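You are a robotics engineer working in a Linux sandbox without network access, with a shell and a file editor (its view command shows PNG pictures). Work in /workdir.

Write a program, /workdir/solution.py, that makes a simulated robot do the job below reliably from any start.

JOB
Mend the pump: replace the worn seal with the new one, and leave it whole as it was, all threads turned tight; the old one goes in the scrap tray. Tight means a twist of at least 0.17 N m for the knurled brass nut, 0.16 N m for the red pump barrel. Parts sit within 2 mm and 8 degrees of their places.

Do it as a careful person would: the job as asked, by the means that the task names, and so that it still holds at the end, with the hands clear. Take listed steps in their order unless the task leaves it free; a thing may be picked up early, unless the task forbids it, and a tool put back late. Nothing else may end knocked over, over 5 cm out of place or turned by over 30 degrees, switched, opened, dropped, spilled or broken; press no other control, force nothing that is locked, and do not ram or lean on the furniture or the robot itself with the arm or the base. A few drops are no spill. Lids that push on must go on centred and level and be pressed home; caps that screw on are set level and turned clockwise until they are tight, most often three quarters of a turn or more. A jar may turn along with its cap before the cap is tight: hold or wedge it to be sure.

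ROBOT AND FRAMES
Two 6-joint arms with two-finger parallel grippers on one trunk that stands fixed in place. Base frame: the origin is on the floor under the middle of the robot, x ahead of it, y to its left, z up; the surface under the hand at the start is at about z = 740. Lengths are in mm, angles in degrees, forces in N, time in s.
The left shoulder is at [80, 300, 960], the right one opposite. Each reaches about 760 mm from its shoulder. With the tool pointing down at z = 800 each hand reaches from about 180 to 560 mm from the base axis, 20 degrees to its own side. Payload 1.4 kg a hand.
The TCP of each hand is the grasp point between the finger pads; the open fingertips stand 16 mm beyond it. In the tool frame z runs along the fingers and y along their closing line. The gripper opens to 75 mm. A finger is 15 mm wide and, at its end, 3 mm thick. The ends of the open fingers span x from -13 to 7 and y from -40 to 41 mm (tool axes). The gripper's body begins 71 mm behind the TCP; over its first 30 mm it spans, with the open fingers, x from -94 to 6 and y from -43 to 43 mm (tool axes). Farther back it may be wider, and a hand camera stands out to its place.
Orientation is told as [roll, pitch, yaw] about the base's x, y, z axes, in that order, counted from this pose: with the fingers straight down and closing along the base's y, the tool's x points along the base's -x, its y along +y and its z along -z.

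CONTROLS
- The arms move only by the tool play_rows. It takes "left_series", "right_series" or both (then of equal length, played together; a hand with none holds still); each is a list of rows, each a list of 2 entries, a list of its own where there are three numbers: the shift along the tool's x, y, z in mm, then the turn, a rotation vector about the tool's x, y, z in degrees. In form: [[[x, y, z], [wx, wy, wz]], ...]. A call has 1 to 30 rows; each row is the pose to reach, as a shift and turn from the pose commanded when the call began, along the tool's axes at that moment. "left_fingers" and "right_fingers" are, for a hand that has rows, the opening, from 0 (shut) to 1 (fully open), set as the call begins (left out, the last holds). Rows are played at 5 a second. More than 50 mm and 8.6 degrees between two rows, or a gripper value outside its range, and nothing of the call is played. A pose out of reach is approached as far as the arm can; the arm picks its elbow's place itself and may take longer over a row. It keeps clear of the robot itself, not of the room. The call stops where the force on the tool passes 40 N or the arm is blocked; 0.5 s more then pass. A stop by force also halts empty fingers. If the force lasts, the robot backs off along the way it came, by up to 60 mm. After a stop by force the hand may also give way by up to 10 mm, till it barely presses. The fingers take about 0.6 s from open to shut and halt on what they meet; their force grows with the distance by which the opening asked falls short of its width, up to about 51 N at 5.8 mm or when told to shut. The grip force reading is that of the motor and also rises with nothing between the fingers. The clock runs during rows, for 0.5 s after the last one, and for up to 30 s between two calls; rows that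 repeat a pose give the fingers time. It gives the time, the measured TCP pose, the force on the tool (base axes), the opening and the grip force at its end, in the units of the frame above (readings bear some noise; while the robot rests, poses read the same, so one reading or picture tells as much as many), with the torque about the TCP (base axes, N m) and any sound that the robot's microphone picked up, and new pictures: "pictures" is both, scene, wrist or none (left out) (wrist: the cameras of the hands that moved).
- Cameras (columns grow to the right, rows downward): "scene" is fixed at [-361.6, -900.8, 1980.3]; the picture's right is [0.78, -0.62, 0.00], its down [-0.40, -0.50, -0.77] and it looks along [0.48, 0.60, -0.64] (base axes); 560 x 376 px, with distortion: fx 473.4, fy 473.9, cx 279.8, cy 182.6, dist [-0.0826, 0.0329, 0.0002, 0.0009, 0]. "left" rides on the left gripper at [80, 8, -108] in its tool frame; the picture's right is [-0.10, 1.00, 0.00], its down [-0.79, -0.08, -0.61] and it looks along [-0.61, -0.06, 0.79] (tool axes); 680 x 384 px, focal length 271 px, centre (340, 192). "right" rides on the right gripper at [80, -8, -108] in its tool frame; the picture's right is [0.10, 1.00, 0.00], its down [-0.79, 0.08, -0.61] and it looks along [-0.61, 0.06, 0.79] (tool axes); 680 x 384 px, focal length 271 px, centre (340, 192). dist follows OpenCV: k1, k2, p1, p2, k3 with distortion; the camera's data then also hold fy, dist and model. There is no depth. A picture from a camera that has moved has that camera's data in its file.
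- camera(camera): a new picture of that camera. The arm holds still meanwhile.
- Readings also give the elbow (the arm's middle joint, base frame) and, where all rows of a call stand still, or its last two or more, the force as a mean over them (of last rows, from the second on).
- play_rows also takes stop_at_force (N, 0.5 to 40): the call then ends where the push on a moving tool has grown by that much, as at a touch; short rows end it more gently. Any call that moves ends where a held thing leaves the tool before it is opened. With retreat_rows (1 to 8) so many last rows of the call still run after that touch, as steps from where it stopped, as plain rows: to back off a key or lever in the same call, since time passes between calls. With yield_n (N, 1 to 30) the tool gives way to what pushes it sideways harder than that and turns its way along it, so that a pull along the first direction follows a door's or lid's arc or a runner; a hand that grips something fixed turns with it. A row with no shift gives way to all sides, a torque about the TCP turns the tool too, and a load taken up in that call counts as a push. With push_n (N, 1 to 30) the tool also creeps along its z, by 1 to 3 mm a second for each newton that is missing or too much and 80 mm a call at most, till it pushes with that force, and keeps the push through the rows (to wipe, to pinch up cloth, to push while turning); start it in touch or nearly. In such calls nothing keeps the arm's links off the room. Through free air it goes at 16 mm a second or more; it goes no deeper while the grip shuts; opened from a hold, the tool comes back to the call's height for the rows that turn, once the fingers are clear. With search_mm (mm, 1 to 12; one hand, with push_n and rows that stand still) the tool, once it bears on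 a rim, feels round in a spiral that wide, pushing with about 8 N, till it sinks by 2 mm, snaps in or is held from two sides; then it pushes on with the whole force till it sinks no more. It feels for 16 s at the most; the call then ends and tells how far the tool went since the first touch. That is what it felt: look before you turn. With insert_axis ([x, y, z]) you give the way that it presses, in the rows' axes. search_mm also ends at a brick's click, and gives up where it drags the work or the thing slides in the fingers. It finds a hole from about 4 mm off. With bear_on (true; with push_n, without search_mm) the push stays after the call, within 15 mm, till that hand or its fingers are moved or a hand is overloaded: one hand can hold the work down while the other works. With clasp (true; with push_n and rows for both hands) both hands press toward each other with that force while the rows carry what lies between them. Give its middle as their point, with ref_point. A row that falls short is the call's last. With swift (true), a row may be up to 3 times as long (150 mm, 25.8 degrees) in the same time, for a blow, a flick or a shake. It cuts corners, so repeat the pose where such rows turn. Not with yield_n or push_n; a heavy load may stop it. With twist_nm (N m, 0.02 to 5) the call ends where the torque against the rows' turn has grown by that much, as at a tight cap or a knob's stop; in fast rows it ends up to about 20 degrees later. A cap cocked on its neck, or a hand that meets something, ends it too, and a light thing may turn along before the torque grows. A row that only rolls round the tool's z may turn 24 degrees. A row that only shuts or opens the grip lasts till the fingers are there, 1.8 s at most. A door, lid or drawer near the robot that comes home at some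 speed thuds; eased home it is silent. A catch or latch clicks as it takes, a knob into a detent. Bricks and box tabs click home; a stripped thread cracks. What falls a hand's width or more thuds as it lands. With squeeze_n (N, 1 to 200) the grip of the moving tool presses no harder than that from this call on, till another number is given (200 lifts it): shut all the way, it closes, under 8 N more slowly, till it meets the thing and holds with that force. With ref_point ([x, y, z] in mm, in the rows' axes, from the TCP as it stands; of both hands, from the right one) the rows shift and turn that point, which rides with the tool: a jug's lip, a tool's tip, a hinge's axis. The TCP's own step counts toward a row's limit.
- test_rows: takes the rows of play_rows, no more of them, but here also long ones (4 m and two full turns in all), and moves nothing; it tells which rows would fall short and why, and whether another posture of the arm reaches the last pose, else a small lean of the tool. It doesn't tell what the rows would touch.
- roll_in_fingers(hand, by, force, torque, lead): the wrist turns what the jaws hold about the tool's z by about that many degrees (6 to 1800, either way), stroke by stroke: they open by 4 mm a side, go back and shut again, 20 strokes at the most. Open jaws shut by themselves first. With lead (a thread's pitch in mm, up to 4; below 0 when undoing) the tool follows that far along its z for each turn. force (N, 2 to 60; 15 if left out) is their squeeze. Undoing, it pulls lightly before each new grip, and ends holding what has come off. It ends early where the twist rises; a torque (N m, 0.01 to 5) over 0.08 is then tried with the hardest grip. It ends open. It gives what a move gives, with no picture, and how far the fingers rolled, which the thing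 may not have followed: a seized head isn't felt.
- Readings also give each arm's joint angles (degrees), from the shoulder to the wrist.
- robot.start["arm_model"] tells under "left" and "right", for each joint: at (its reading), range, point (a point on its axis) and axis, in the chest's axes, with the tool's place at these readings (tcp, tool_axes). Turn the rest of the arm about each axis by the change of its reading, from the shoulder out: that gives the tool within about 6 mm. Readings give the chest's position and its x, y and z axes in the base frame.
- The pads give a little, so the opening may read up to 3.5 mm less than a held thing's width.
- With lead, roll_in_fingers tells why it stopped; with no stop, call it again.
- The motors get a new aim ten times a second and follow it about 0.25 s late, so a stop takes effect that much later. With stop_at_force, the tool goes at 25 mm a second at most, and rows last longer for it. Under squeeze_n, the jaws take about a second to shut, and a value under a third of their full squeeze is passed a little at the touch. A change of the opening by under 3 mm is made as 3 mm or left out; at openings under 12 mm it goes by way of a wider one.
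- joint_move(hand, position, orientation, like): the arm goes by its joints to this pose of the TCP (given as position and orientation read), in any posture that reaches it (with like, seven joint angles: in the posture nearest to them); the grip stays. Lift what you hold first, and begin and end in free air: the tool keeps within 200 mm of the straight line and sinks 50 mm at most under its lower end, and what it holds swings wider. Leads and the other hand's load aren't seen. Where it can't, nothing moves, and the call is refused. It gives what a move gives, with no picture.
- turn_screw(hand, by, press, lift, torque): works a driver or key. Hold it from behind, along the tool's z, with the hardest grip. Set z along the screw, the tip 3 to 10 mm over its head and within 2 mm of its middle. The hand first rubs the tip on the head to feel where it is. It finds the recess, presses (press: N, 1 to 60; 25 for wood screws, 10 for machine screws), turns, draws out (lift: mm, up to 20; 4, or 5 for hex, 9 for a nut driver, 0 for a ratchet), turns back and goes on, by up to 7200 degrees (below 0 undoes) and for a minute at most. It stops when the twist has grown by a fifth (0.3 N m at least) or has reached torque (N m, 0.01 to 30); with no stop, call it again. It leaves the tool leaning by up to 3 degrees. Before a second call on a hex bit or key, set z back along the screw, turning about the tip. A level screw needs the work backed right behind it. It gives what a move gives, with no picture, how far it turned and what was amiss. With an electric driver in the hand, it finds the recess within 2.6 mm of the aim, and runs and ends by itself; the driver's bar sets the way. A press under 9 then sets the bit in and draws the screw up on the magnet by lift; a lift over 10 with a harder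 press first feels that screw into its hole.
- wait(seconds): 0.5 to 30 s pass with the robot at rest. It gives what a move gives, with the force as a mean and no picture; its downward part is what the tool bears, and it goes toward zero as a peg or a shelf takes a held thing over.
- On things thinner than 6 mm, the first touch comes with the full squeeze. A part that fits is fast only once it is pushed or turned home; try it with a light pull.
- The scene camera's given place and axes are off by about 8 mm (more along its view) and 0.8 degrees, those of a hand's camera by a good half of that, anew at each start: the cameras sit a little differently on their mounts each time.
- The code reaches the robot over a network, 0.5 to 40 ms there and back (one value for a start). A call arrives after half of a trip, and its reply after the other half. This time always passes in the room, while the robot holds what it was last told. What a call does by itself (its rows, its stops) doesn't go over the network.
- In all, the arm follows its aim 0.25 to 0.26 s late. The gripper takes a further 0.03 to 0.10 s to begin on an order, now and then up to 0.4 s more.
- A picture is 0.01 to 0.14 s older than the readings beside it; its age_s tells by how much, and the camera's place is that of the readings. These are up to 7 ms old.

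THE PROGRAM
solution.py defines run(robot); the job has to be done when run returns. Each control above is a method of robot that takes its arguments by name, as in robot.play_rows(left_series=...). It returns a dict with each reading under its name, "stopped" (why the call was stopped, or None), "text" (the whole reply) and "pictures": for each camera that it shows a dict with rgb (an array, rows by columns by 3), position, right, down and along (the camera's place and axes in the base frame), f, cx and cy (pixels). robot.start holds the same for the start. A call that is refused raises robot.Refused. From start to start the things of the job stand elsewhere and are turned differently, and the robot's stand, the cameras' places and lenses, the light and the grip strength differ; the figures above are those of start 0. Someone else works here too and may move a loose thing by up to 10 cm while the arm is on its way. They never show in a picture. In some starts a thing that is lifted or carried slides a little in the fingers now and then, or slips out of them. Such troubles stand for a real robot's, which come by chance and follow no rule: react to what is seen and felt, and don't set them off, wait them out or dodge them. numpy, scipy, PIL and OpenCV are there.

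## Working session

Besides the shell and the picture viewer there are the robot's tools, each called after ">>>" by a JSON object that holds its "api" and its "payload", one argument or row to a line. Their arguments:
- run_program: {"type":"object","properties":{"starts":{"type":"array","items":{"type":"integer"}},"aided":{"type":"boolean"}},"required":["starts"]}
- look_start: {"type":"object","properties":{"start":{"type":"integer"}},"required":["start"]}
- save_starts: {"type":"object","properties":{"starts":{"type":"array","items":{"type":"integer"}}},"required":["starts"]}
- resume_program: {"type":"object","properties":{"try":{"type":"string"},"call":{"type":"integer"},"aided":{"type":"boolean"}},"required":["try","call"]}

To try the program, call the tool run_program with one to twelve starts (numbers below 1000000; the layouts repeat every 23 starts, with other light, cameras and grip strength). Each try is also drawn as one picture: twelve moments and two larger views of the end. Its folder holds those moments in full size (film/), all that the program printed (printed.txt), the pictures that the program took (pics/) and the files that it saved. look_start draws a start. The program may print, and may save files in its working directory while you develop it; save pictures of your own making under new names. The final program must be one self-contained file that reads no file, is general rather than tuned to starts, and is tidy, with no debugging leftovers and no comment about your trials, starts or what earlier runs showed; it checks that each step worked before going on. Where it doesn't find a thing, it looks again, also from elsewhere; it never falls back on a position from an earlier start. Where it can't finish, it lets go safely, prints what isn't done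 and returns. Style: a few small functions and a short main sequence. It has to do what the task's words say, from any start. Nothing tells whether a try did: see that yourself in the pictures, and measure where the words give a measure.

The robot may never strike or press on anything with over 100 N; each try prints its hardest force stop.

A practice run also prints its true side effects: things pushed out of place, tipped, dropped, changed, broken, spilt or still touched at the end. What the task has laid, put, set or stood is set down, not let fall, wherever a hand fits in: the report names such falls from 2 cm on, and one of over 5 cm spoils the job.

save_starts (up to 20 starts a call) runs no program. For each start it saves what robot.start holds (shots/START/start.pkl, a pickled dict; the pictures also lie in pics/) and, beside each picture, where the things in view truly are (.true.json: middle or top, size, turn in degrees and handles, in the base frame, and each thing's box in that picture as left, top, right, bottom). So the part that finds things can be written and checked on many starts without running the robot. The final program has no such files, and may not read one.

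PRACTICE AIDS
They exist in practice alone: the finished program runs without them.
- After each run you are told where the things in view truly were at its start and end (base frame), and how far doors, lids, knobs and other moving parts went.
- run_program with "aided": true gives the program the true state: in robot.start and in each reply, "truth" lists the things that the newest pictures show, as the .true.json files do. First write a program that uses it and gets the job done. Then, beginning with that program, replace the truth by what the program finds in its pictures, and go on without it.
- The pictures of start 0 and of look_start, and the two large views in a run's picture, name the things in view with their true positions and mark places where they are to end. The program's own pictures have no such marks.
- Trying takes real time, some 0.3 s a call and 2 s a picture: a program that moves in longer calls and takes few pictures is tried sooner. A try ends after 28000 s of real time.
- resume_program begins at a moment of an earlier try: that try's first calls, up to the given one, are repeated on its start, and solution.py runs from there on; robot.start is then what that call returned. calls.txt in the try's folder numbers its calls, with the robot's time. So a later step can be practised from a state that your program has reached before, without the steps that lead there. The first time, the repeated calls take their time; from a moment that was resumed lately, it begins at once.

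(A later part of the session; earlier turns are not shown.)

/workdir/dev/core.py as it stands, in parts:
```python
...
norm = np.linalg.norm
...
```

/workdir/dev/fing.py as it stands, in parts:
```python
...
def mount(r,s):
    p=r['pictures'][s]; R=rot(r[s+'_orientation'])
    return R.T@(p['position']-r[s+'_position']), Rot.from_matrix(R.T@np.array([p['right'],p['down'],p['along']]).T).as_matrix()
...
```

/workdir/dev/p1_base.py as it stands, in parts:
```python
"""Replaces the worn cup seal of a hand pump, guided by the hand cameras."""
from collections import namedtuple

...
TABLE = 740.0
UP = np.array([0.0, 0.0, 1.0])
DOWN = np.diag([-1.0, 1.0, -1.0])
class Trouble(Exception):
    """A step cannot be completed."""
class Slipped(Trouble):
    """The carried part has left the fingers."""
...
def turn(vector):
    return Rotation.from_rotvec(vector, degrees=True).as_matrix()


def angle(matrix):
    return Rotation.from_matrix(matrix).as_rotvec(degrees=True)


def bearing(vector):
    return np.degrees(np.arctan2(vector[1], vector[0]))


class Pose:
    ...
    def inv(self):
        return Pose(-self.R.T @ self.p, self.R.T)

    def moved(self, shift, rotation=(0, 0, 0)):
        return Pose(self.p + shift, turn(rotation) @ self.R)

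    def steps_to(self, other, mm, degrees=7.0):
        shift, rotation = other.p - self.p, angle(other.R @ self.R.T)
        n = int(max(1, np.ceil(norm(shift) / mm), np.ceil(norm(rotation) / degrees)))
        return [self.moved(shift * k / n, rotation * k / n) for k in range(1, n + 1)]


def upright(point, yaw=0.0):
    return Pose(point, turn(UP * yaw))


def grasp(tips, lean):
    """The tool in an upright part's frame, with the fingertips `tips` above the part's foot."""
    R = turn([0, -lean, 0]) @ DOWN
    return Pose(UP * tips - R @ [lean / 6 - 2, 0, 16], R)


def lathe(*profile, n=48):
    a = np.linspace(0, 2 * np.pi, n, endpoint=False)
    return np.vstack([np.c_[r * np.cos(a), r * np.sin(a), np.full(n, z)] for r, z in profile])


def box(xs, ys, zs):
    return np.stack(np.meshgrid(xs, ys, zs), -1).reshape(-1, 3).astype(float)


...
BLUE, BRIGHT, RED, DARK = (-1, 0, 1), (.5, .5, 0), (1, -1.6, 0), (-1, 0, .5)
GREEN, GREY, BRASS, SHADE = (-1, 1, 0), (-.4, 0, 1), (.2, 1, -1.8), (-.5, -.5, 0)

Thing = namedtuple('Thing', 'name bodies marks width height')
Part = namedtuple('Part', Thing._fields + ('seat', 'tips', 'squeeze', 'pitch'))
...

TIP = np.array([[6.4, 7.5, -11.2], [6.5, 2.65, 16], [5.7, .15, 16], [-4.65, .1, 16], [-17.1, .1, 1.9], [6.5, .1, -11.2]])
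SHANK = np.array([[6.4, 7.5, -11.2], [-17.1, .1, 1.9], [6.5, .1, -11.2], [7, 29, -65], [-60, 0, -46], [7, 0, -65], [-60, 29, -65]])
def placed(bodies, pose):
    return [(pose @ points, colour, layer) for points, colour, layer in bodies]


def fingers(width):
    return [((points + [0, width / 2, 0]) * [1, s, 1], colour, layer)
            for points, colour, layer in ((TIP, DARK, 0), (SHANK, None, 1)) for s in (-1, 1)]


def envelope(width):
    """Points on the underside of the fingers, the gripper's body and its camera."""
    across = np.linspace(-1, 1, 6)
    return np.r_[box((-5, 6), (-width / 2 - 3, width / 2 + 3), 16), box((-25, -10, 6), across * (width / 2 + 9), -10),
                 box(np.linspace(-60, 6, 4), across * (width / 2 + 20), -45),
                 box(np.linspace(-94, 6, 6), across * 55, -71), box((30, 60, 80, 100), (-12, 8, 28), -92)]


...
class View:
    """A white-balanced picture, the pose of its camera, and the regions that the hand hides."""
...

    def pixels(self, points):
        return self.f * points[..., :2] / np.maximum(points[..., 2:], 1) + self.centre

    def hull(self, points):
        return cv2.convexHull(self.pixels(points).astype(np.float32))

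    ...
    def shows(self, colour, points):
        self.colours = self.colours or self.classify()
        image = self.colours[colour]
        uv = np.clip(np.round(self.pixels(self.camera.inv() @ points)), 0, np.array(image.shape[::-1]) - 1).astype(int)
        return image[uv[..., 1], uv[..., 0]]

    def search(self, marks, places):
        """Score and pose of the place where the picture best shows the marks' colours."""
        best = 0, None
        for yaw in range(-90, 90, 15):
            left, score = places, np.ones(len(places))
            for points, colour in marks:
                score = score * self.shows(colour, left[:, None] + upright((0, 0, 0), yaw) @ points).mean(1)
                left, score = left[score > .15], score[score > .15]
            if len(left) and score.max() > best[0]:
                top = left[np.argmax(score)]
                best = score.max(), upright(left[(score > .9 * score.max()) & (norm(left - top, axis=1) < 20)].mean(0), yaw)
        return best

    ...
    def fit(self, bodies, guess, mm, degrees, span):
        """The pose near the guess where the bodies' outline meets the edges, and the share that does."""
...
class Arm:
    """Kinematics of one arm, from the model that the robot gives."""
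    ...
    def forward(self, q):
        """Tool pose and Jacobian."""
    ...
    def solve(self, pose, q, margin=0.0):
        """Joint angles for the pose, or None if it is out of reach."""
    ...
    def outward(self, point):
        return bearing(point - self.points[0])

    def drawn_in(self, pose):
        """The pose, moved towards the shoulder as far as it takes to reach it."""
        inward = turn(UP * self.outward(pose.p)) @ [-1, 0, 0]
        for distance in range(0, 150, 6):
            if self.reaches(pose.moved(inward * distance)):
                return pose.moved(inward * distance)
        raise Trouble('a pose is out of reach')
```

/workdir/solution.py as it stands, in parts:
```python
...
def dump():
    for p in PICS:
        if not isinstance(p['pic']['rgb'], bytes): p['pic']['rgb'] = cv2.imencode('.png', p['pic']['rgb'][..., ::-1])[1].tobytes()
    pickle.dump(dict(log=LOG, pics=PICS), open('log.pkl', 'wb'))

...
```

```bash
cd /workdir/dev; python3 - <<'EOF'
s=open('p1_base.py').read()
a=s.index("Thing = namedtuple"); b=s.index("TIP = np.array")
s=s[:a]+'''
@dataclass(eq=False)
class Thing:
    name: str
    bodies: list
    marks: list
    bulk: list  # upright cylinders to keep clear of: x, y, radius, height


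@dataclass(eq=False)
class Part(Thing):
    width: float
    seat: float  # height of its foot in the whole pump
    tips: float  # height of the fingertips above its foot, for carrying
    squeeze: float
    turning: float = 0  # the same height, for turning
    pitch: float = 0
    travel: float = 0  # length of its thread


def spot(colour, radius, z):
    return [(lathe((radius, z), (radius / 2, z), n=5), colour), (lathe((27, z), n=12), 'wood')]


SEAL = Part('new seal', [(lathe((13.7, .3), (14.5, 10)), GREEN, 5)], spot('green', 10, 6), [(0, 0, 15, 10)],
            width=29, seat=115, tips=2.5, squeeze=25)
WORN = Part('worn seal', [(lathe((13.9, 1.5), (14.5, 10)), SHADE, 5)], spot('dark', 9, 7), [(0, 0, 15, 10)],
            width=29, seat=115, tips=1, squeeze=30)
SPREADER = Part('spreader', [(lathe((11, 0), (11, 16)), GREY, 5), (lathe((3.3, 16), n=16), SHADE, 6)],
                spot('grey', 8, 10), [(0, 0, 11, 16)], width=21, seat=118, tips=10, squeeze=30)
NUT = Part('nut', [(lathe((12.5, .7), (12.5, 9)), BRASS, 7), (lathe((3.3, 9), n=16), SHADE, 8)],
           spot('brass', 9, 6), [(0, 0, 13, 9)], width=25, seat=134, tips=2.5, squeeze=30, turning=-4, pitch=1, travel=6.3)
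BARREL = Part('barrel', [(lathe((17.5, 0), (17.5, 13.4)), RED, 10), (lathe((16.6, 13.4), (16.6, 102.4)), RED, 10),
                         (lathe((18.1, 102.4), (18.1, 119.7), (16.6, 121.2)), DARK, 11),
                         (lathe((8, 121.2), (8, 128)), None, 12)],
              [(lathe((9, 5), (9, 40), (9, 80), n=4), 'red'), (lathe((9, 118), n=4), 'dark'), (lathe((34, 0), n=12), 'wood')],
              [(0, 0, 20, 128)], width=33, seat=50, tips=62, squeeze=200, turning=84, pitch=1.5, travel=4.6)
PUMP = Thing('pump', [(box((-38, 38), (-62.4, 62.4), (1.2, 6.9)), BLUE, 0)]
             + [(lathe((4.35, 6.9), (4.35, 12), n=16) + bolt, BRIGHT, 0) for bolt in box((-28.3, 28.3), (-52.6, 52.6), 0)]
             + [(box(xs, (-23, 23), (7, 41)), None, 1) for xs in ((-27, -16), (16, 27))]
             + [(box((-12, 12), (-45, 45), (10, 35)), None, 1), (lathe((18, 35), (18, 50)), None, 1),
                (lathe((4, 50), (4, 108)), None, 2), (lathe((12.9, 108), (12.9, 114)), None, 2)],
             [(box((-31, 31), (-40, -30, 30, 40), 7), 'blue'), (lathe((8, 65), (8, 100), (8, 135), n=3), 'red'),
              (np.r_[box((-50, 50), (-50, 0, 50), 0), box((-25, 25), (-75, 75), 0)], 'wood')],
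             [(0, 0, 20, 145), (0, -25, 30, 42), (0, 25, 30, 42)] + [(x, y, 12, 12) for x in (-28, 28) for y in (-52, 52)])
STUD = [(lathe((12.9, 114.8)), GREY, 3), (lathe((3.1, 115), (3.1, 138.4), (2.3, 141)), GREY, 4)]
STUD_TOP = 141.0
TRAY = Thing('scrap tray', [], [(box((-27, 0, 27), (-40, -14, 14, 40), 18), 'grey'),
                                (np.r_[box((-58, 58), (-40, 0, 40), 11), box((-25, 25), (-70, 70), 11)], 'wood')],
             [(0, -17, 44, 22), (0, 17, 44, 22)])

'''+s[b:]
s=s.replace("from collections import namedtuple","from dataclasses import dataclass").replace("range(-90, 90, 15)","range(-90, 90, 10)")
open('p1_base.py','w').write(s)
EOF
cat > p2_hand.py <<'EOF'


class Hand:
    """One hand. Poses are true ones; `error` and `twist` tell them from what the motors read."""

    FRICTION = np.array([.3, .5, .5, .4, .5, .45])
    STICKING = np.array([.12, .45, 0, .2, 0, 0])
    FINE = [0, 1, 3]
    WOOD = np.array([150, 112, 72])

    def __init__(self, robot, side):
        self.robot, self.side, self.arm = robot, side, Arm(robot.start, side)
        self.error, self.twist, self.gain = Pose(), Pose(), 1
        self.held = self.hold = None
        self.note(robot.start)
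        self.aim, self.goal, self.lead = self.read, self.read, np.zeros(6)
        picture = robot.start['pictures'][side]
        axes = Rotation.from_matrix(np.array([picture['right'], picture['down'], picture['along']]).T)
        self.mount = self.read.inv() @ Pose(picture['position'], axes.as_matrix())

    def note(self, reply):
        value = lambda name: np.array(reply[f'{self.side}_{name}'], float)
        self.read = Pose(value('position'), Rotation.from_euler('xyz', value('orientation'), degrees=True).as_matrix() @ DOWN)
        self.width, self.torque, self.q = value('width'), value('torque'), value('joint angles')[self.arm.used]
        self.stopped = reply['stopped']
        if 'commanded pose is now the measured' in reply['text']:
            self.aim, self.goal, self.lead = self.read, self.read, np.zeros(6)

    def as_true(self, pose):
        pose = pose @ self.twist
        return Pose(pose.p + self.error.p, self.error.R @ pose.R)

    def as_read(self, pose):
        return Pose(pose.p - self.error.p, self.error.R.T @ pose.R) @ self.twist.inv()

    @property
    def pose(self):
        return self.as_true(self.read)

    def correct(self, true):
        read = self.read @ self.twist
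        self.error = Pose(true.p - read.p, true.R @ read.R.T)

    def reaches(self, pose):
        return self.arm.reaches(self.as_read(pose))

    def play(self, aims, opening=None, **options):
        if opening is not None:
            options[self.side + '_fingers'] = min(opening / 75, 1)
        for first in range(0, len(aims), 30):
            rows = [self.aim.inv() @ aim for aim in aims[first:first + 30]]
            self.aim = self.aim @ rows[-1]
            options[self.side + '_series'] = [[row.p.tolist(), angle(row.R).tolist()] for row in rows]
            self.note(self.robot.play_rows(**options))
            if self.held and abs(self.width - self.held.width) > 6:
                part, self.held = self.held, None
                raise Slipped(f'the {part.name} slipped from the fingers')
            if self.stopped:
                break

    def go(self, *poses, mm=25.0, **options):
        """Straight moves, each joint being led by the dead band of its friction."""
        path, aims = [self.goal], []
        for pose in poses:
            path += path[-1].steps_to(self.as_read(pose), mm)
        q, reached = self.arm.angles(self.goal, self.q), self.aim
        for pose in path[1:]:
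            before, q = q, self.arm.angles(pose, q)
            self.lead = self.lead + (np.sign(q - before) * self.FRICTION - self.lead) * (1 - np.exp(-abs(q - before) / .3))
            aims += reached.steps_to(self.arm.forward(q + self.lead)[0], 48, 8.4)
            reached = aims[-1]
        self.goal = self.arm.forward(q)[0]
        self.play(aims, **options)

    def settle(self, pose, within=1.0, tries=6):
        """Fine positioning by the base, shoulder and wrist alone, as the elbow sticks and slips."""
        self.goal = self.as_read(pose)
        for _ in range(tries):
            if norm((self.goal.p - self.read.p) * [1, 1, .6]) < within:
                break
            now, miss = self.arm.angles(self.read, self.q), np.zeros(6)
            miss[self.FINE] = np.linalg.solve(self.arm.forward(now)[1][:3, self.FINE], self.goal.p - self.read.p)
            lead = self.arm.angles(self.aim, self.q) - now
            slack = np.maximum(0, self.STICKING - lead * np.sign(miss))
            self.lead = np.where(miss, lead + np.sign(miss) * np.minimum(slack, 3 * abs(miss)), lead / 2)
            self.play(self.aim.steps_to(self.arm.forward(now + miss + self.lead)[0], 4))

    def travel(self, pose, above, opening=None):
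        """Up, across at a safe height, and down."""
        points = envelope(75) if self.held is None else np.r_[envelope(75), [self.hold.inv().p]]
        lifted = lambda pose: pose.moved(UP * max(0, TABLE + above - (pose @ points)[:, 2].min()))
        start, end = (self.arm.angles(self.as_read(lifted(end)), self.arm.rest) for end in (self.as_true(self.goal), pose))
        across = [lifted(self.as_true(self.arm.forward(q)[0])) for q in np.linspace(start, end, 5)]
        self.go(lifted(self.as_true(self.goal)))
        self.go(*across, pose, opening=opening)

    def grip(self, part, hold, squeeze):
        """Shuts the fingers and tells whether the part is between them."""
        self.play([self.aim], 0, squeeze_n=squeeze)
        if abs(self.width - part.width) < 4.5:
            self.held, self.hold = part, hold
        return self.held is not None

    def release(self, room=20):
        self.held = None
        self.play([self.aim], float(self.width) + room)

    def relax(self):
        """Takes the strain off the arm."""
        self.goal, self.lead = self.read, np.zeros(6)
        self.play(self.aim.steps_to(self.read, 10))

    def look(self):
        view = View(self.robot.camera(camera=self.side)['pictures'][self.side], self.gain, self.pose @ self.mount)
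        gripper = [points for points, _, _ in fingers(self.width)] + [box((-94, 6), (-60, 60), (-100, -66))]
        view.masks = [view.hull(self.mount.inv() @ points) for points in gripper]
        if self.held:
            in_hand = (self.hold @ self.mount).inv()
            found, share = view.seen_from(self.hold @ self.mount).fit(self.held.bodies, Pose(), (3, .5, 1.5), (.5, 2, .01), 14)
            if share > .4:
                self.hold = found.inv() @ self.hold
            view.masks += [view.hull((self.hold @ self.mount).inv() @ points) for points, _, _ in self.held.bodies]
        return view

    def calibrate(self):
        """Finds the camera's white balance and its true place on the hand, seeing the fingers before the bare table."""
        self.gain = self.gain * self.WOOD / np.median(self.look().rgb[:110, 200:480], axis=(0, 1))
        view = self.look().seen_from(Pose())
        view.masks = []
        fits = [view.fit(fingers(self.width), self.mount.inv().moved([0, 0, depth]), 6, .5, 12) for depth in (-8, 0, 8)]
        tool, share = max(fits, key=lambda fit: fit[1])
        if share > .75:
            self.mount = tool.inv()
        return share > .75
EOF
python3 - <<'EOF'
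s=open('/workdir/dev/p1_base.py').read()
s=s.replace('''    def pixels(self, points):''','''    def seen_from(self, camera):
        view = copy(self)
        view.camera = camera
        return view

    def pixels(self, points):''').replace("from dataclasses","from copy import copy\nfrom dataclasses")
s+='''
    def angles(self, pose, q):
        q = self.solve(pose, q)
        return self.solve(self.drawn_in(pose), self.rest, 3) if q is None else q
'''
open('/workdir/dev/p1_base.py','w').write(s)
s=open('/workdir/dev/p2_hand.py').read()
s=s.replace("            in_hand = (self.hold @ self.mount).inv()\n","")
open('/workdir/dev/p2_hand.py','w').write(s)
EOF
cat > p3_job.py <<'EOF'


# ---------------------------------------------------------------- the bench

class Bench:
    """What is where: the pump, the parts on it, and the loose things on the table."""

    OUTLOOKS = [((300, 290, 215), -10, 8), ((330, 130, 235), -25, 15), ((390, -10, 215), -45, 15),
                ((440, 270, 200), -25, 22), ((330, 30, 215), 20, 15), ((420, 330, 200), -75, 15)]
    PLACES = box(np.arange(220, 680, 4), np.arange(-260, 440, 4), TABLE)

    def __init__(self, hand):
        self.hand, self.lean = hand, 15
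        self.mounted = {part: part.seat for part in (WORN, SPREADER, NUT, BARREL)}
        self.poses = {}

    def on_axis(self, z, yaw=None):
        pump = self.poses[PUMP].p
        return upright(pump + UP * z, self.hand.arm.outward(pump) if yaw is None else yaw)

    def travel(self, pose, opening=None):
        self.hand.travel(pose, 195 if BARREL in self.mounted else 158, opening)

    def pump_bodies(self):
        parts = [body for part, z in self.mounted.items() for body in placed(part.bodies, Pose(UP * z))]
        return PUMP.bodies + STUD + parts

    def anchor(self, view, degrees=3.0):
        """Corrects the view's camera pose by the pump, and tells whether the pump was seen."""
        seen, share = view.fit(self.pump_bodies(), self.poses[PUMP], 12, degrees, 22)
        if share > .5:
            view.camera = self.poses[PUMP] @ seen.inv() @ view.camera
        return share > .5

    def locate(self, degrees=3.0):
        """Corrects the hand's pose by the pump."""
        for _ in range(2):
            view = self.hand.look()
            if self.anchor(view, degrees):
                return self.hand.correct(view.camera @ self.hand.mount.inv())
        raise Trouble('the pump is not seen')

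    def outlooks(self):
        for (x, y, z), yaw, lean in self.OUTLOOKS:
            self.travel(upright((x, y, TABLE), yaw) @ grasp(z, lean), None if self.hand.held else 75)
            yield self.hand.look()

    def find_pump(self):
        hand = self.hand
        for view in self.outlooks():
            score, guess = view.search(PUMP.marks, self.PLACES)
            seen, share = view.fit(self.pump_bodies(), guess, 25, 6, 20) if score > .25 else (None, 0)
            if share > .6:
                break
        else:
            raise Trouble('the pump is not found')
        self.poses[PUMP] = upright([*seen.p[:2], TABLE], bearing(seen.R[:, 0]))
        hand.correct(self.poses[PUMP] @ seen.inv() @ hand.pose)
        far_read, far_true = hand.read.p, hand.pose.p
        self.travel(self.on_axis(195).moved(-20 * self.on_axis(0).R[:, 0]) @ grasp(0, 22))
        self.locate()
        slew = bearing(far_read - hand.read.p) - bearing(far_true - hand.pose.p)
        shift = upright(hand.read.p * [1, 1, 0], slew) @ Pose(hand.pose.p * [-1, -1, 0])
        self.poses[PUMP], true = shift @ self.poses[PUMP], shift @ hand.pose
        hand.twist = Pose((-44, 0, 0)) @ upright((0, 0, 0), angle(hand.read.R.T @ true.R)[2]) @ Pose((44, 0, 0))
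        hand.correct(true)

    def survey(self, wanted=None):
        """Looks over the table for the loose things until the wanted one is seen."""
        views, scores = [], {}
        for view in self.outlooks():
            self.anchor(view)
            views.append(view)
            for thing in (TRAY, SEAL, BARREL, NUT, SPREADER, WORN if wanted is WORN else TRAY):
                if thing not in self.mounted and thing is not self.hand.held:
                    score, pose = view.search(thing.marks, self.PLACES)
                    if score > scores.get(thing, .5):
                        scores[thing], self.poses[thing] = score, pose
            if len(views) > 1 and TRAY in self.poses and (wanted is None or wanted in scores):
                return views
        raise Trouble(f'the {(wanted or TRAY).name} is not found')

    def gap(self, points, *others):
        """Distance of each point from the nearest thing but those named."""
        bulk = np.array([[*(pose @ np.array([x, y, 0]))[:2], radius, TABLE + height] for thing, pose in self.poses.items()
                         if thing not in others for x, y, radius, height in thing.bulk])
        beside = norm(points[..., None, :2] - bulk[:, :2], axis=-1) - bulk[:, 2]
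        return np.maximum(beside, points[..., None, 2] - bulk[:, 3]).min(-1)

    def approach(self, point, holds, opening, *others):
        """A frame at the point and a hold with which the hand comes down to it unhindered."""
        hand = self.hand
        clear = lambda pose, room: self.gap(pose @ envelope(opening), *others).min() > room
        for hold in holds:
            for room in (35, 22, 12):
                for yaw in sorted(range(-105, 106, 15), key=abs):
                    frame = upright(point, hand.arm.outward(point) + yaw)
                    pose = frame @ hold
                    if clear(pose, room) and hand.reaches(pose) and all(
                            clear(hand.arm.drawn_in(pose.moved(UP * z)), room) for z in (60, 110)):
                        return frame, hold
        raise Trouble('no free way for the hand')

    def free_place(self, part):
        """A bare place on the table, near the robot and away from other things."""
        views = self.survey()
        places = box(np.arange(290, 420, 10), np.arange(-40, 380, 10), TABLE)
        around = places[:, None] + lathe((5, 0), (22, 0), (40, 0), (55, 0), n=12)
        places = places[np.any([view.shows('wood', around) for view in views], axis=0).all(1)]
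        if not len(places):
            raise Trouble(f'no free place for the {part.name}')
        tall = 200 if part is BARREL else 130
        room = np.minimum(self.gap(places, part) * tall / 70, self.gap(places + UP * 127, part, TRAY, SEAL, NUT, SPREADER, WORN))
        return places[0]
EOF
```

```text
(no output)
```

```bash
cd /workdir/dev; python3 - <<'EOF'
s=open('p3_job.py').read()
a=s.index("    def gap(self")
s=s[:a]+'''    def bulk(self, *others):
        """Middles, radii and heights of all things but those named."""
        rows = np.array([[*(pose @ np.array([x, y, 0]))[:2], radius, height] for thing, pose in self.poses.items()
                         if thing not in others for x, y, radius, height in thing.bulk])
        return rows[:, :2], rows[:, 2], rows[:, 3]

    def approach(self, point, holds, opening, *others):
        """A frame at the point and a hold with which the hand comes down to it unhindered."""
        hand, (middles, radii, heights) = self.hand, self.bulk(*others)

        def gap(pose):
            points = (pose @ envelope(opening))[:, None]
            return np.maximum(norm(points[..., :2] - middles, axis=2) - radii, points[..., 2] - TABLE - heights).min()

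        for hold in holds:
            for room in (35, 22, 12):
                for yaw in sorted(range(-105, 106, 15), key=abs):
                    frame = upright(point, hand.arm.outward(point) + yaw)
                    pose = frame @ hold
                    if gap(pose) > room and hand.reaches(pose) and all(
                            gap(hand.arm.drawn_in(pose.moved(UP * z))) > room for z in (60, 110)):
                        return frame, hold
        raise Trouble('no free way for the hand')

    def free_place(self, part):
        """A bare place on the table, away from other things."""
        views = self.survey()
        places = box(np.arange(280, 420, 10), np.arange(-40, 380, 10), TABLE)
        around = places[:, None] + lathe((5, 0), (22, 0), (40, 0), (60, 0), n=12)
        places = places[np.any([view.shows('wood', around) for view in views], axis=0).all(1)]
        if not len(places):
            raise Trouble(f'no free place for the {part.name}')
        middles, radii, heights = self.bulk(part)
        room = norm(places[:, None, :2] - middles, axis=2) - radii - .7 * np.maximum(heights, part.bulk[0][3])
        liked = self.poses[PUMP].p + ([-80, 260, 0] if part is BARREL else [-150, 0, 0])
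        return places[np.argmax(np.minimum(room.min(1), 50) - .15 * norm(places - liked, axis=1))]

    def recheck(self, thing, close=False):
        """Looks at a loose thing from near by and tells how far it is from where it was thought to be."""
        view, before = self.hand.look(), self.poses[thing]
        score, pose = (1, before) if close else view.search(thing.marks, self.PLACES[norm(self.PLACES - before.p, axis=1) < 60])
        if score > .35 and thing.bodies:
            pose, score = view.fit(thing.bodies, upright(pose.p), (10, 10, 3), (.7, .7, .01), 12)
        if score <= .35:
            return np.inf
        self.poses[thing] = upright(pose.p, bearing(pose.R[:, 0]))
        return norm(pose.p - before.p)


# ---------------------------------------------------------------- at the table

LEANS = (15, 22, 28, 35)
BARREL_LEAN = 30


def pick(bench, part):
    """Takes a loose part from the table and returns the lean of the hand that holds it."""
    hand, opening = bench.hand, part.width + 20
    holds = {grasp(part.tips, lean): lean for lean in ((BARREL_LEAN,) if part is BARREL else LEANS)}
    for _ in range(5):
        bench.survey(part)
        frame, hold = bench.approach(bench.poses[part].p, holds, opening, part)
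        over = lambda z: Pose(bench.poses[part].p + UP * z, frame.R)
        bench.travel(over(65) @ hold, opening)
        if bench.recheck(part) > 25:
            continue
        hand.go(over(20) @ hold, mm=15)
        if bench.recheck(part, close=True) > 8:
            continue
        hand.go(over(4) @ hold, mm=6)
        hand.settle(over(0) @ hold)
        if bench.recheck(part, close=True) > 4:
            continue
        seen = over(0).inv() @ hand.pose
        if hand.grip(part, Pose(seen.p * [1, 0, 1], turn(angle(seen.R @ DOWN) * [0, 1, 0]) @ DOWN), part.squeeze):
            hand.go(over(50) @ hold, mm=12)
            hand.look()
            del bench.poses[part]
            return holds[hold]
        hand.release(opening)
    raise Trouble(f'the {part.name} cannot be taken')


def set_down(bench, frame, hold):
    """Lowers the held part till it or the fingertips bear on what is below, and lets go."""
    hand, part = bench.hand, bench.hand.held
    low = max(0, -(hold @ envelope(0))[:, 2].min())
    bench.travel(frame.moved(UP * (low + 25)) @ hold)
    hand.go(frame.moved(UP * (low - 6)) @ hold, mm=4)
    hand.relax()
    hand.release(20 if part is BARREL else 12)
    hand.go(frame.moved(UP * 70) @ hold, mm=12)
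    bench.poses[part] = frame


def park(bench, place):
    part = bench.hand.held
    set_down(bench, *bench.approach(place, [bench.hand.hold], part.width + 20, part))


def scrap(bench):
    """Lays the held seal in the tray."""
    holds = [grasp(WORN.tips, lean) for lean in LEANS]
    for _ in range(4):
        frame, hold = bench.approach(bench.poses[TRAY].p + UP * 4, holds, 42, TRAY, WORN)
        bench.travel(frame.moved(UP * 80) @ hold)
        if bench.recheck(TRAY) < 25:
            return set_down(bench, Pose(bench.poses[TRAY].p + UP * 4, frame.R), hold)
        bench.survey(TRAY)
    raise Trouble('the scrap tray is not found')


# ---------------------------------------------------------------- at the pump

def foot(bench):
    """Height of the held part's foot above the table."""
    return (bench.hand.pose @ bench.hand.hold.inv()).p[2] - TABLE


def seize(bench, part, hold, squeeze, yaw=None):
    """Grips a part on the pump; the open fingers are already near it."""
    hand = bench.hand
    for _ in range(3):
        bench.locate()
        hand.settle(bench.on_axis(bench.mounted[part], yaw) @ hold, 1.3)
        if hand.grip(part, hold, squeeze):
            return
        hand.release(part.width + 24)
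    raise Trouble(f'the {part.name} cannot be gripped')


def reach_for(bench, part, hold, yaw=None):
    """Brings the open fingers down round a part on the pump."""
    hand = bench.hand
    top = 188 if BARREL in bench.mounted else 152
    bench.travel(bench.on_axis(top - (hold @ UP * 16)[2] * 0 - hold.p[2] + 16, yaw) @ hold, part.width + 24)
    bench.locate()
    hand.go(bench.on_axis(bench.mounted[part] + 2, yaw) @ hold, mm=12)


def stroke(bench, part):
    """The hold and the yaws, from clockwise to anticlockwise, of the widest turning stroke."""
    hold = grasp(part.turning, bench.lean)
    yaws = bench.hand.arm.outward(bench.poses[PUMP].p) + np.arange(-75, 76, 15)
    yaws = [yaw for yaw in yaws if bench.hand.reaches(bench.on_axis(part.seat + part.travel + 12, yaw) @ hold)]
    if len(yaws) < 4:
        raise Trouble('the pump is out of reach')
    return hold, yaws


def swing(bench, z, hold, yaws, **options):
    bench.hand.go(*[bench.on_axis(z, yaw) @ hold for yaw in yaws[1:]], **options)


def unscrew(bench, part):
    """Turns the part, stroke by stroke, till it follows a light pull."""
    hand, (hold, yaws) = bench.hand, stroke(bench, part)
    advance = part.pitch * (yaws[-1] - yaws[0]) / 360
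    reach_for(bench, part, hold, yaws[0])
    for done in np.arange(advance, 1.6 * part.travel, advance):
        seize(bench, part, hold, 200, yaws[0])
        z = bench.mounted[part] = part.seat + min(done, part.travel)
        swing(bench, z, hold, yaws)
        if done > .6 * part.travel:
            before = foot(bench)
            hand.go(bench.on_axis(z + (14 if done < 1.2 * part.travel else 30), yaws[-1]) @ hold, mm=7)
            if foot(bench) > before + 6:
                return
            hand.go(bench.on_axis(z, yaws[-1]) @ hold, mm=7)
        hand.release(24)
        swing(bench, z, hold, yaws[::-1])
    raise Trouble(f'the {part.name} does not come loose')


def draw_off(bench, part):
    """Lifts the gripped part clear of the rod."""
    hand = bench.hand
    yaw = bearing((hand.pose @ hand.hold.inv()).R[:, 0])
    for z in (160, 180, 205):
        hand.go(bench.on_axis(z, yaw) @ hand.hold, mm=8)
        if foot(bench) > 147:
            del bench.mounted[part]
            return
    raise Trouble(f'the {part.name} does not come off')


def take_off(bench, part):
    hand = bench.hand
    place = None if part is WORN else bench.free_place(part)
    if part.pitch:
        unscrew(bench, part)
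    if part is BARREL:
        hand.go(bench.on_axis(bench.mounted[part], bearing((hand.pose @ hand.hold.inv()).R[:, 0])) @ hand.hold, mm=7)
        hand.release(24)
    if not hand.held:
        hold = grasp(part.tips, BARREL_LEAN if part is BARREL else bench.lean)
        reach_for(bench, part, hold)
        seize(bench, part, hold, part.squeeze)
    draw_off(bench, part)
    scrap(bench) if part is WORN else park(bench, place)


def prepare(robot):
    hand, other = Hand(robot, 'left'), Hand(robot, 'right')
    other.go(other.pose.moved([-90, -70, 50]))
    for x, y in ((290, 320), (270, 260), (270, 380)):
        hand.go(upright((x, y, TABLE)) @ grasp(130, -6), opening=75)
        if hand.calibrate():
            break
    bench = Bench(hand)
    bench.find_pump()
    return bench
EOF_MARK'''.replace('EOF_MARK','')
s=s.replace("bench.on_axis(top - (hold @ UP * 16)[2] * 0 - hold.p[2] + 16, yaw)","bench.on_axis(top + 16 - hold.p[2], yaw)")
open('p3_job.py','w').write(s)
EOF
cat > dbg.py <<'EOF'


import pickle, sys, copy as _copy, time as _time
LOG, PICS, SNAP, OUT = [], [], [], []
np.set_printoptions(suppress=True, linewidth=200)
THINGS = {t.name: t for t in (SEAL, WORN, SPREADER, NUT, BARREL, PUMP, TRAY)}
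ROBOT = {}
def _tag(depth=2):
    fr = sys._getframe(depth); names = []
    while fr and len(names) < 3 and fr.f_code.co_name != 'run':
        n = fr.f_code.co_name
        if n not in ('play', 'note', '<module>', 'main', 'run', 'wrapped', '<lambda>') and not n.startswith('_'): names.append(n)
        fr = fr.f_back
    return '<'.join(names)
def say(*a):
    OUT.append(' '.join(str(np.round(x, 2)) if isinstance(x, (np.ndarray, float, np.floating)) else str(x) for x in a))
def _truth(r):
    return {t['name'].split()[-1] if 'seal' not in t['name'] else t['name']: (t['centre'], t['yaw'], t['tilt']) for t in r.get('truth', []) if any(w in t['name'] for w in ('seal', 'spreader', 'nut', 'barrel', 'scrap tray'))}
_note = Hand.note
def _note2(h, r):
    _note(h, r)
    aim = getattr(h, 'aim', h.read)
    LOG.append(dict(tag=_tag(), side=h.side, r={k: v for k, v in r.items() if k not in ('pictures', 'truth', 'arm_model')}, aim=(aim.p, aim.R), pose=(h.pose.p, h.pose.R), goal=getattr(h, 'goal', aim).p))
    e = Rotation.from_matrix(h.pose.R @ DOWN).as_euler('xyz', degrees=True)
    part = f" part={np.round((h.pose @ h.hold.inv()).p - [0, 0, TABLE], 1)}" if h.held else ''
    say(f"{r['time']:6.1f} {h.side[0]} {_tag():24s} p={np.round(h.pose.p, 1)} o={np.round(e, 1)} miss={np.round(getattr(h, 'goal', aim).p - h.read.p, 1)} F={r[h.side + '_force']} Tz={h.torque[2]} w={h.width} g={r[h.side + '_gripper_force']}{part}")
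    extra = [l for l in r['text'].split('\n') if not l.startswith(('left_', 'right_', 'time', 'chest', 'left joints allow', 'right joints allow', 'stops so far', 'taken', 'truth'))]
    if extra: say('       !', ' | '.join(extra)[:300])
Hand.note = _note2
class Spy:
    def __init__(s, robot): s.r, s.start, s.n = robot, robot.start, 0
    def __getattr__(s, k):
        def f(**kw):
            s.n += 1; s.last = getattr(s.r, k)(**kw); return s.last
        return f
_look = Hand.look
def _look2(h):
    before = h.hold
    v = _look(h); r = h.robot.last; pic = dict(r['pictures'][h.side])
    pic['rgb'] = cv2.imencode('.png', pic['rgb'][..., ::-1])[1].tobytes()
    PICS.append(dict(side=h.side, pic=pic, camera=(v.camera.p, v.camera.R), read=(h.read.p, h.read.R), mount=(h.mount.p, h.mount.R), gain=h.gain, width=float(h.width), t=r['time'], tag=_tag(), truth=_truth(r),
                     held=h.held and h.held.name, hold=h.held and (before.p, before.R), masks=v.masks, fits=ROBOT.pop('fits', [])))
    t = _truth(r).get(h.held.name) if h.held else None
    say(f'       pic {len(PICS) - 1} {_tag()}', *(['hold', h.hold.inv().p, angle(h.hold.R @ DOWN), 'part', (h.pose @ h.hold.inv()).p - [0, 0, TABLE], 'truth', t] if h.held else []))
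    return v
Hand.look = _look2
_fit = View.fit
def _fit2(v, bodies, guess, mm, degrees, span):
    pose, share = _fit(v, bodies, guess, mm, degrees, span)
    rel = v.camera.inv() @ pose
    rec = dict(bodies=[(np.float32(b[0]), b[1], b[2]) for b in bodies], rel=(rel.p, rel.R), share=share, guess=(guess.p, guess.R), camera=(v.camera.p, v.camera.R), args=(mm, degrees, span))
    tag = _tag()
    (ROBOT.setdefault('fits', []) if tag.startswith('look') else PICS[-1]['fits']).append(rec)
    say('         fit', tag.split('<')[0], share, 'd', pose.p - guess.p, angle(pose.R @ guess.R.T))
    return pose, share
View.fit = _fit2
_search = View.search
def _search2(v, marks, places):
    score, pose = _search(v, marks, places)
    name = [n for n, t in THINGS.items() if t.marks is marks]
    if score > .2: say('         search', *name, float(score), pose.p[:2], round(bearing(pose.R[:, 0])), 'truth', PICS[-1]['truth'].get({'scrap tray': 'tray', 'pump': 'barrel'}.get(name[0], name[0])))
    return score, pose
View.search = _search2
_correct = Hand.correct
def _correct2(h, true):
    _correct(h, true); say('         error', h.error.p, angle(h.error.R), 'true', h.pose.p)
Hand.correct = _correct2
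def snap(bench, name):
    h = bench.hand; P = lambda p: p and (p.p.tolist(), p.R.tolist())
    SNAP.append(dict(name=name, calls=h.robot.n, time=LOG[-1]['r']['time'], poses={k: P(getattr(h, k)) for k in ('error', 'twist', 'aim', 'goal', 'mount', 'hold')}, lead=h.lead.tolist(), gain=np.array(h.gain).tolist(), held=h.held and h.held.name,
                     mounted={k.name: float(z) for k, z in bench.mounted.items()}, things={k.name: P(p) for k, p in bench.poses.items()}, lean=bench.lean))
    say('==== SNAP', name, LOG[-1]['r']['time'])
def restore(robot, S):
    if 'left' not in robot.start.get('pictures', {}):
        robot.start.setdefault('pictures', {})['left'] = robot.camera(camera='left')['pictures']['left']
    h = Hand(robot, 'left'); P = lambda p: p and Pose(p[0], np.array(p[1]))
    for k, p in S['poses'].items(): setattr(h, k, P(p))
    h.lead, h.gain, h.held = np.array(S['lead']), np.array(S['gain']), THINGS.get(S['held'])
    b = Bench(h); b.lean = S['lean']
    b.mounted = {THINGS[k]: z for k, z in S['mounted'].items()}; b.poses = {THINGS[k]: P(p) for k, p in S['things'].items()}
    return b
def _stage(name):
    f = globals().get(name)
    def wrapped(bench, *a, **k):
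        snap(bench, name + ' ' + ' '.join(getattr(x, 'name', '') for x in a)); return f(bench, *a, **k)
    if f: globals()[name] = wrapped
for _n in ('take_off', 'put_on', 'draw_off', 'slip_on', 'screw', 'tighten', 'withdraw'): _stage(_n)
_run = globals().get('run')
def run(robot):
    import traceback
    t = _time.time(); spy = Spy(robot)
    try: (globals().get('main') or _run)(spy)
    except Exception: say(traceback.format_exc()); print(traceback.format_exc()[-700:])
    finally:
        pickle.dump(dict(log=LOG, pics=PICS, snaps=SNAP), open('log.pkl', 'wb')); open('trace.txt', 'w').write('\n'.join(OUT) + '\n')
        print('real', round(_time.time() - t), 'cpu', round(_time.process_time()), 'pics', len(PICS), 'last', SNAP and SNAP[-1]['name'])
EOF
cat > e10.py <<'EOF'
def main(robot):
    bench = prepare(robot)
    for part in (BARREL, NUT, SPREADER, WORN):
        take_off(bench, part)
    snap(bench, 'stripped')
    lean = pick(bench, SEAL)
    if lean != bench.lean:
        park(bench, bench.free_place(SEAL))
        pick(bench, SEAL)
    snap(bench, 'seal in hand')
EOF
cat p1_base.py p2_hand.py p3_job.py dbg.py e10.py > ../solution.py; cd ..; python3 -c "import solution"
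```

```text
(no output)
```

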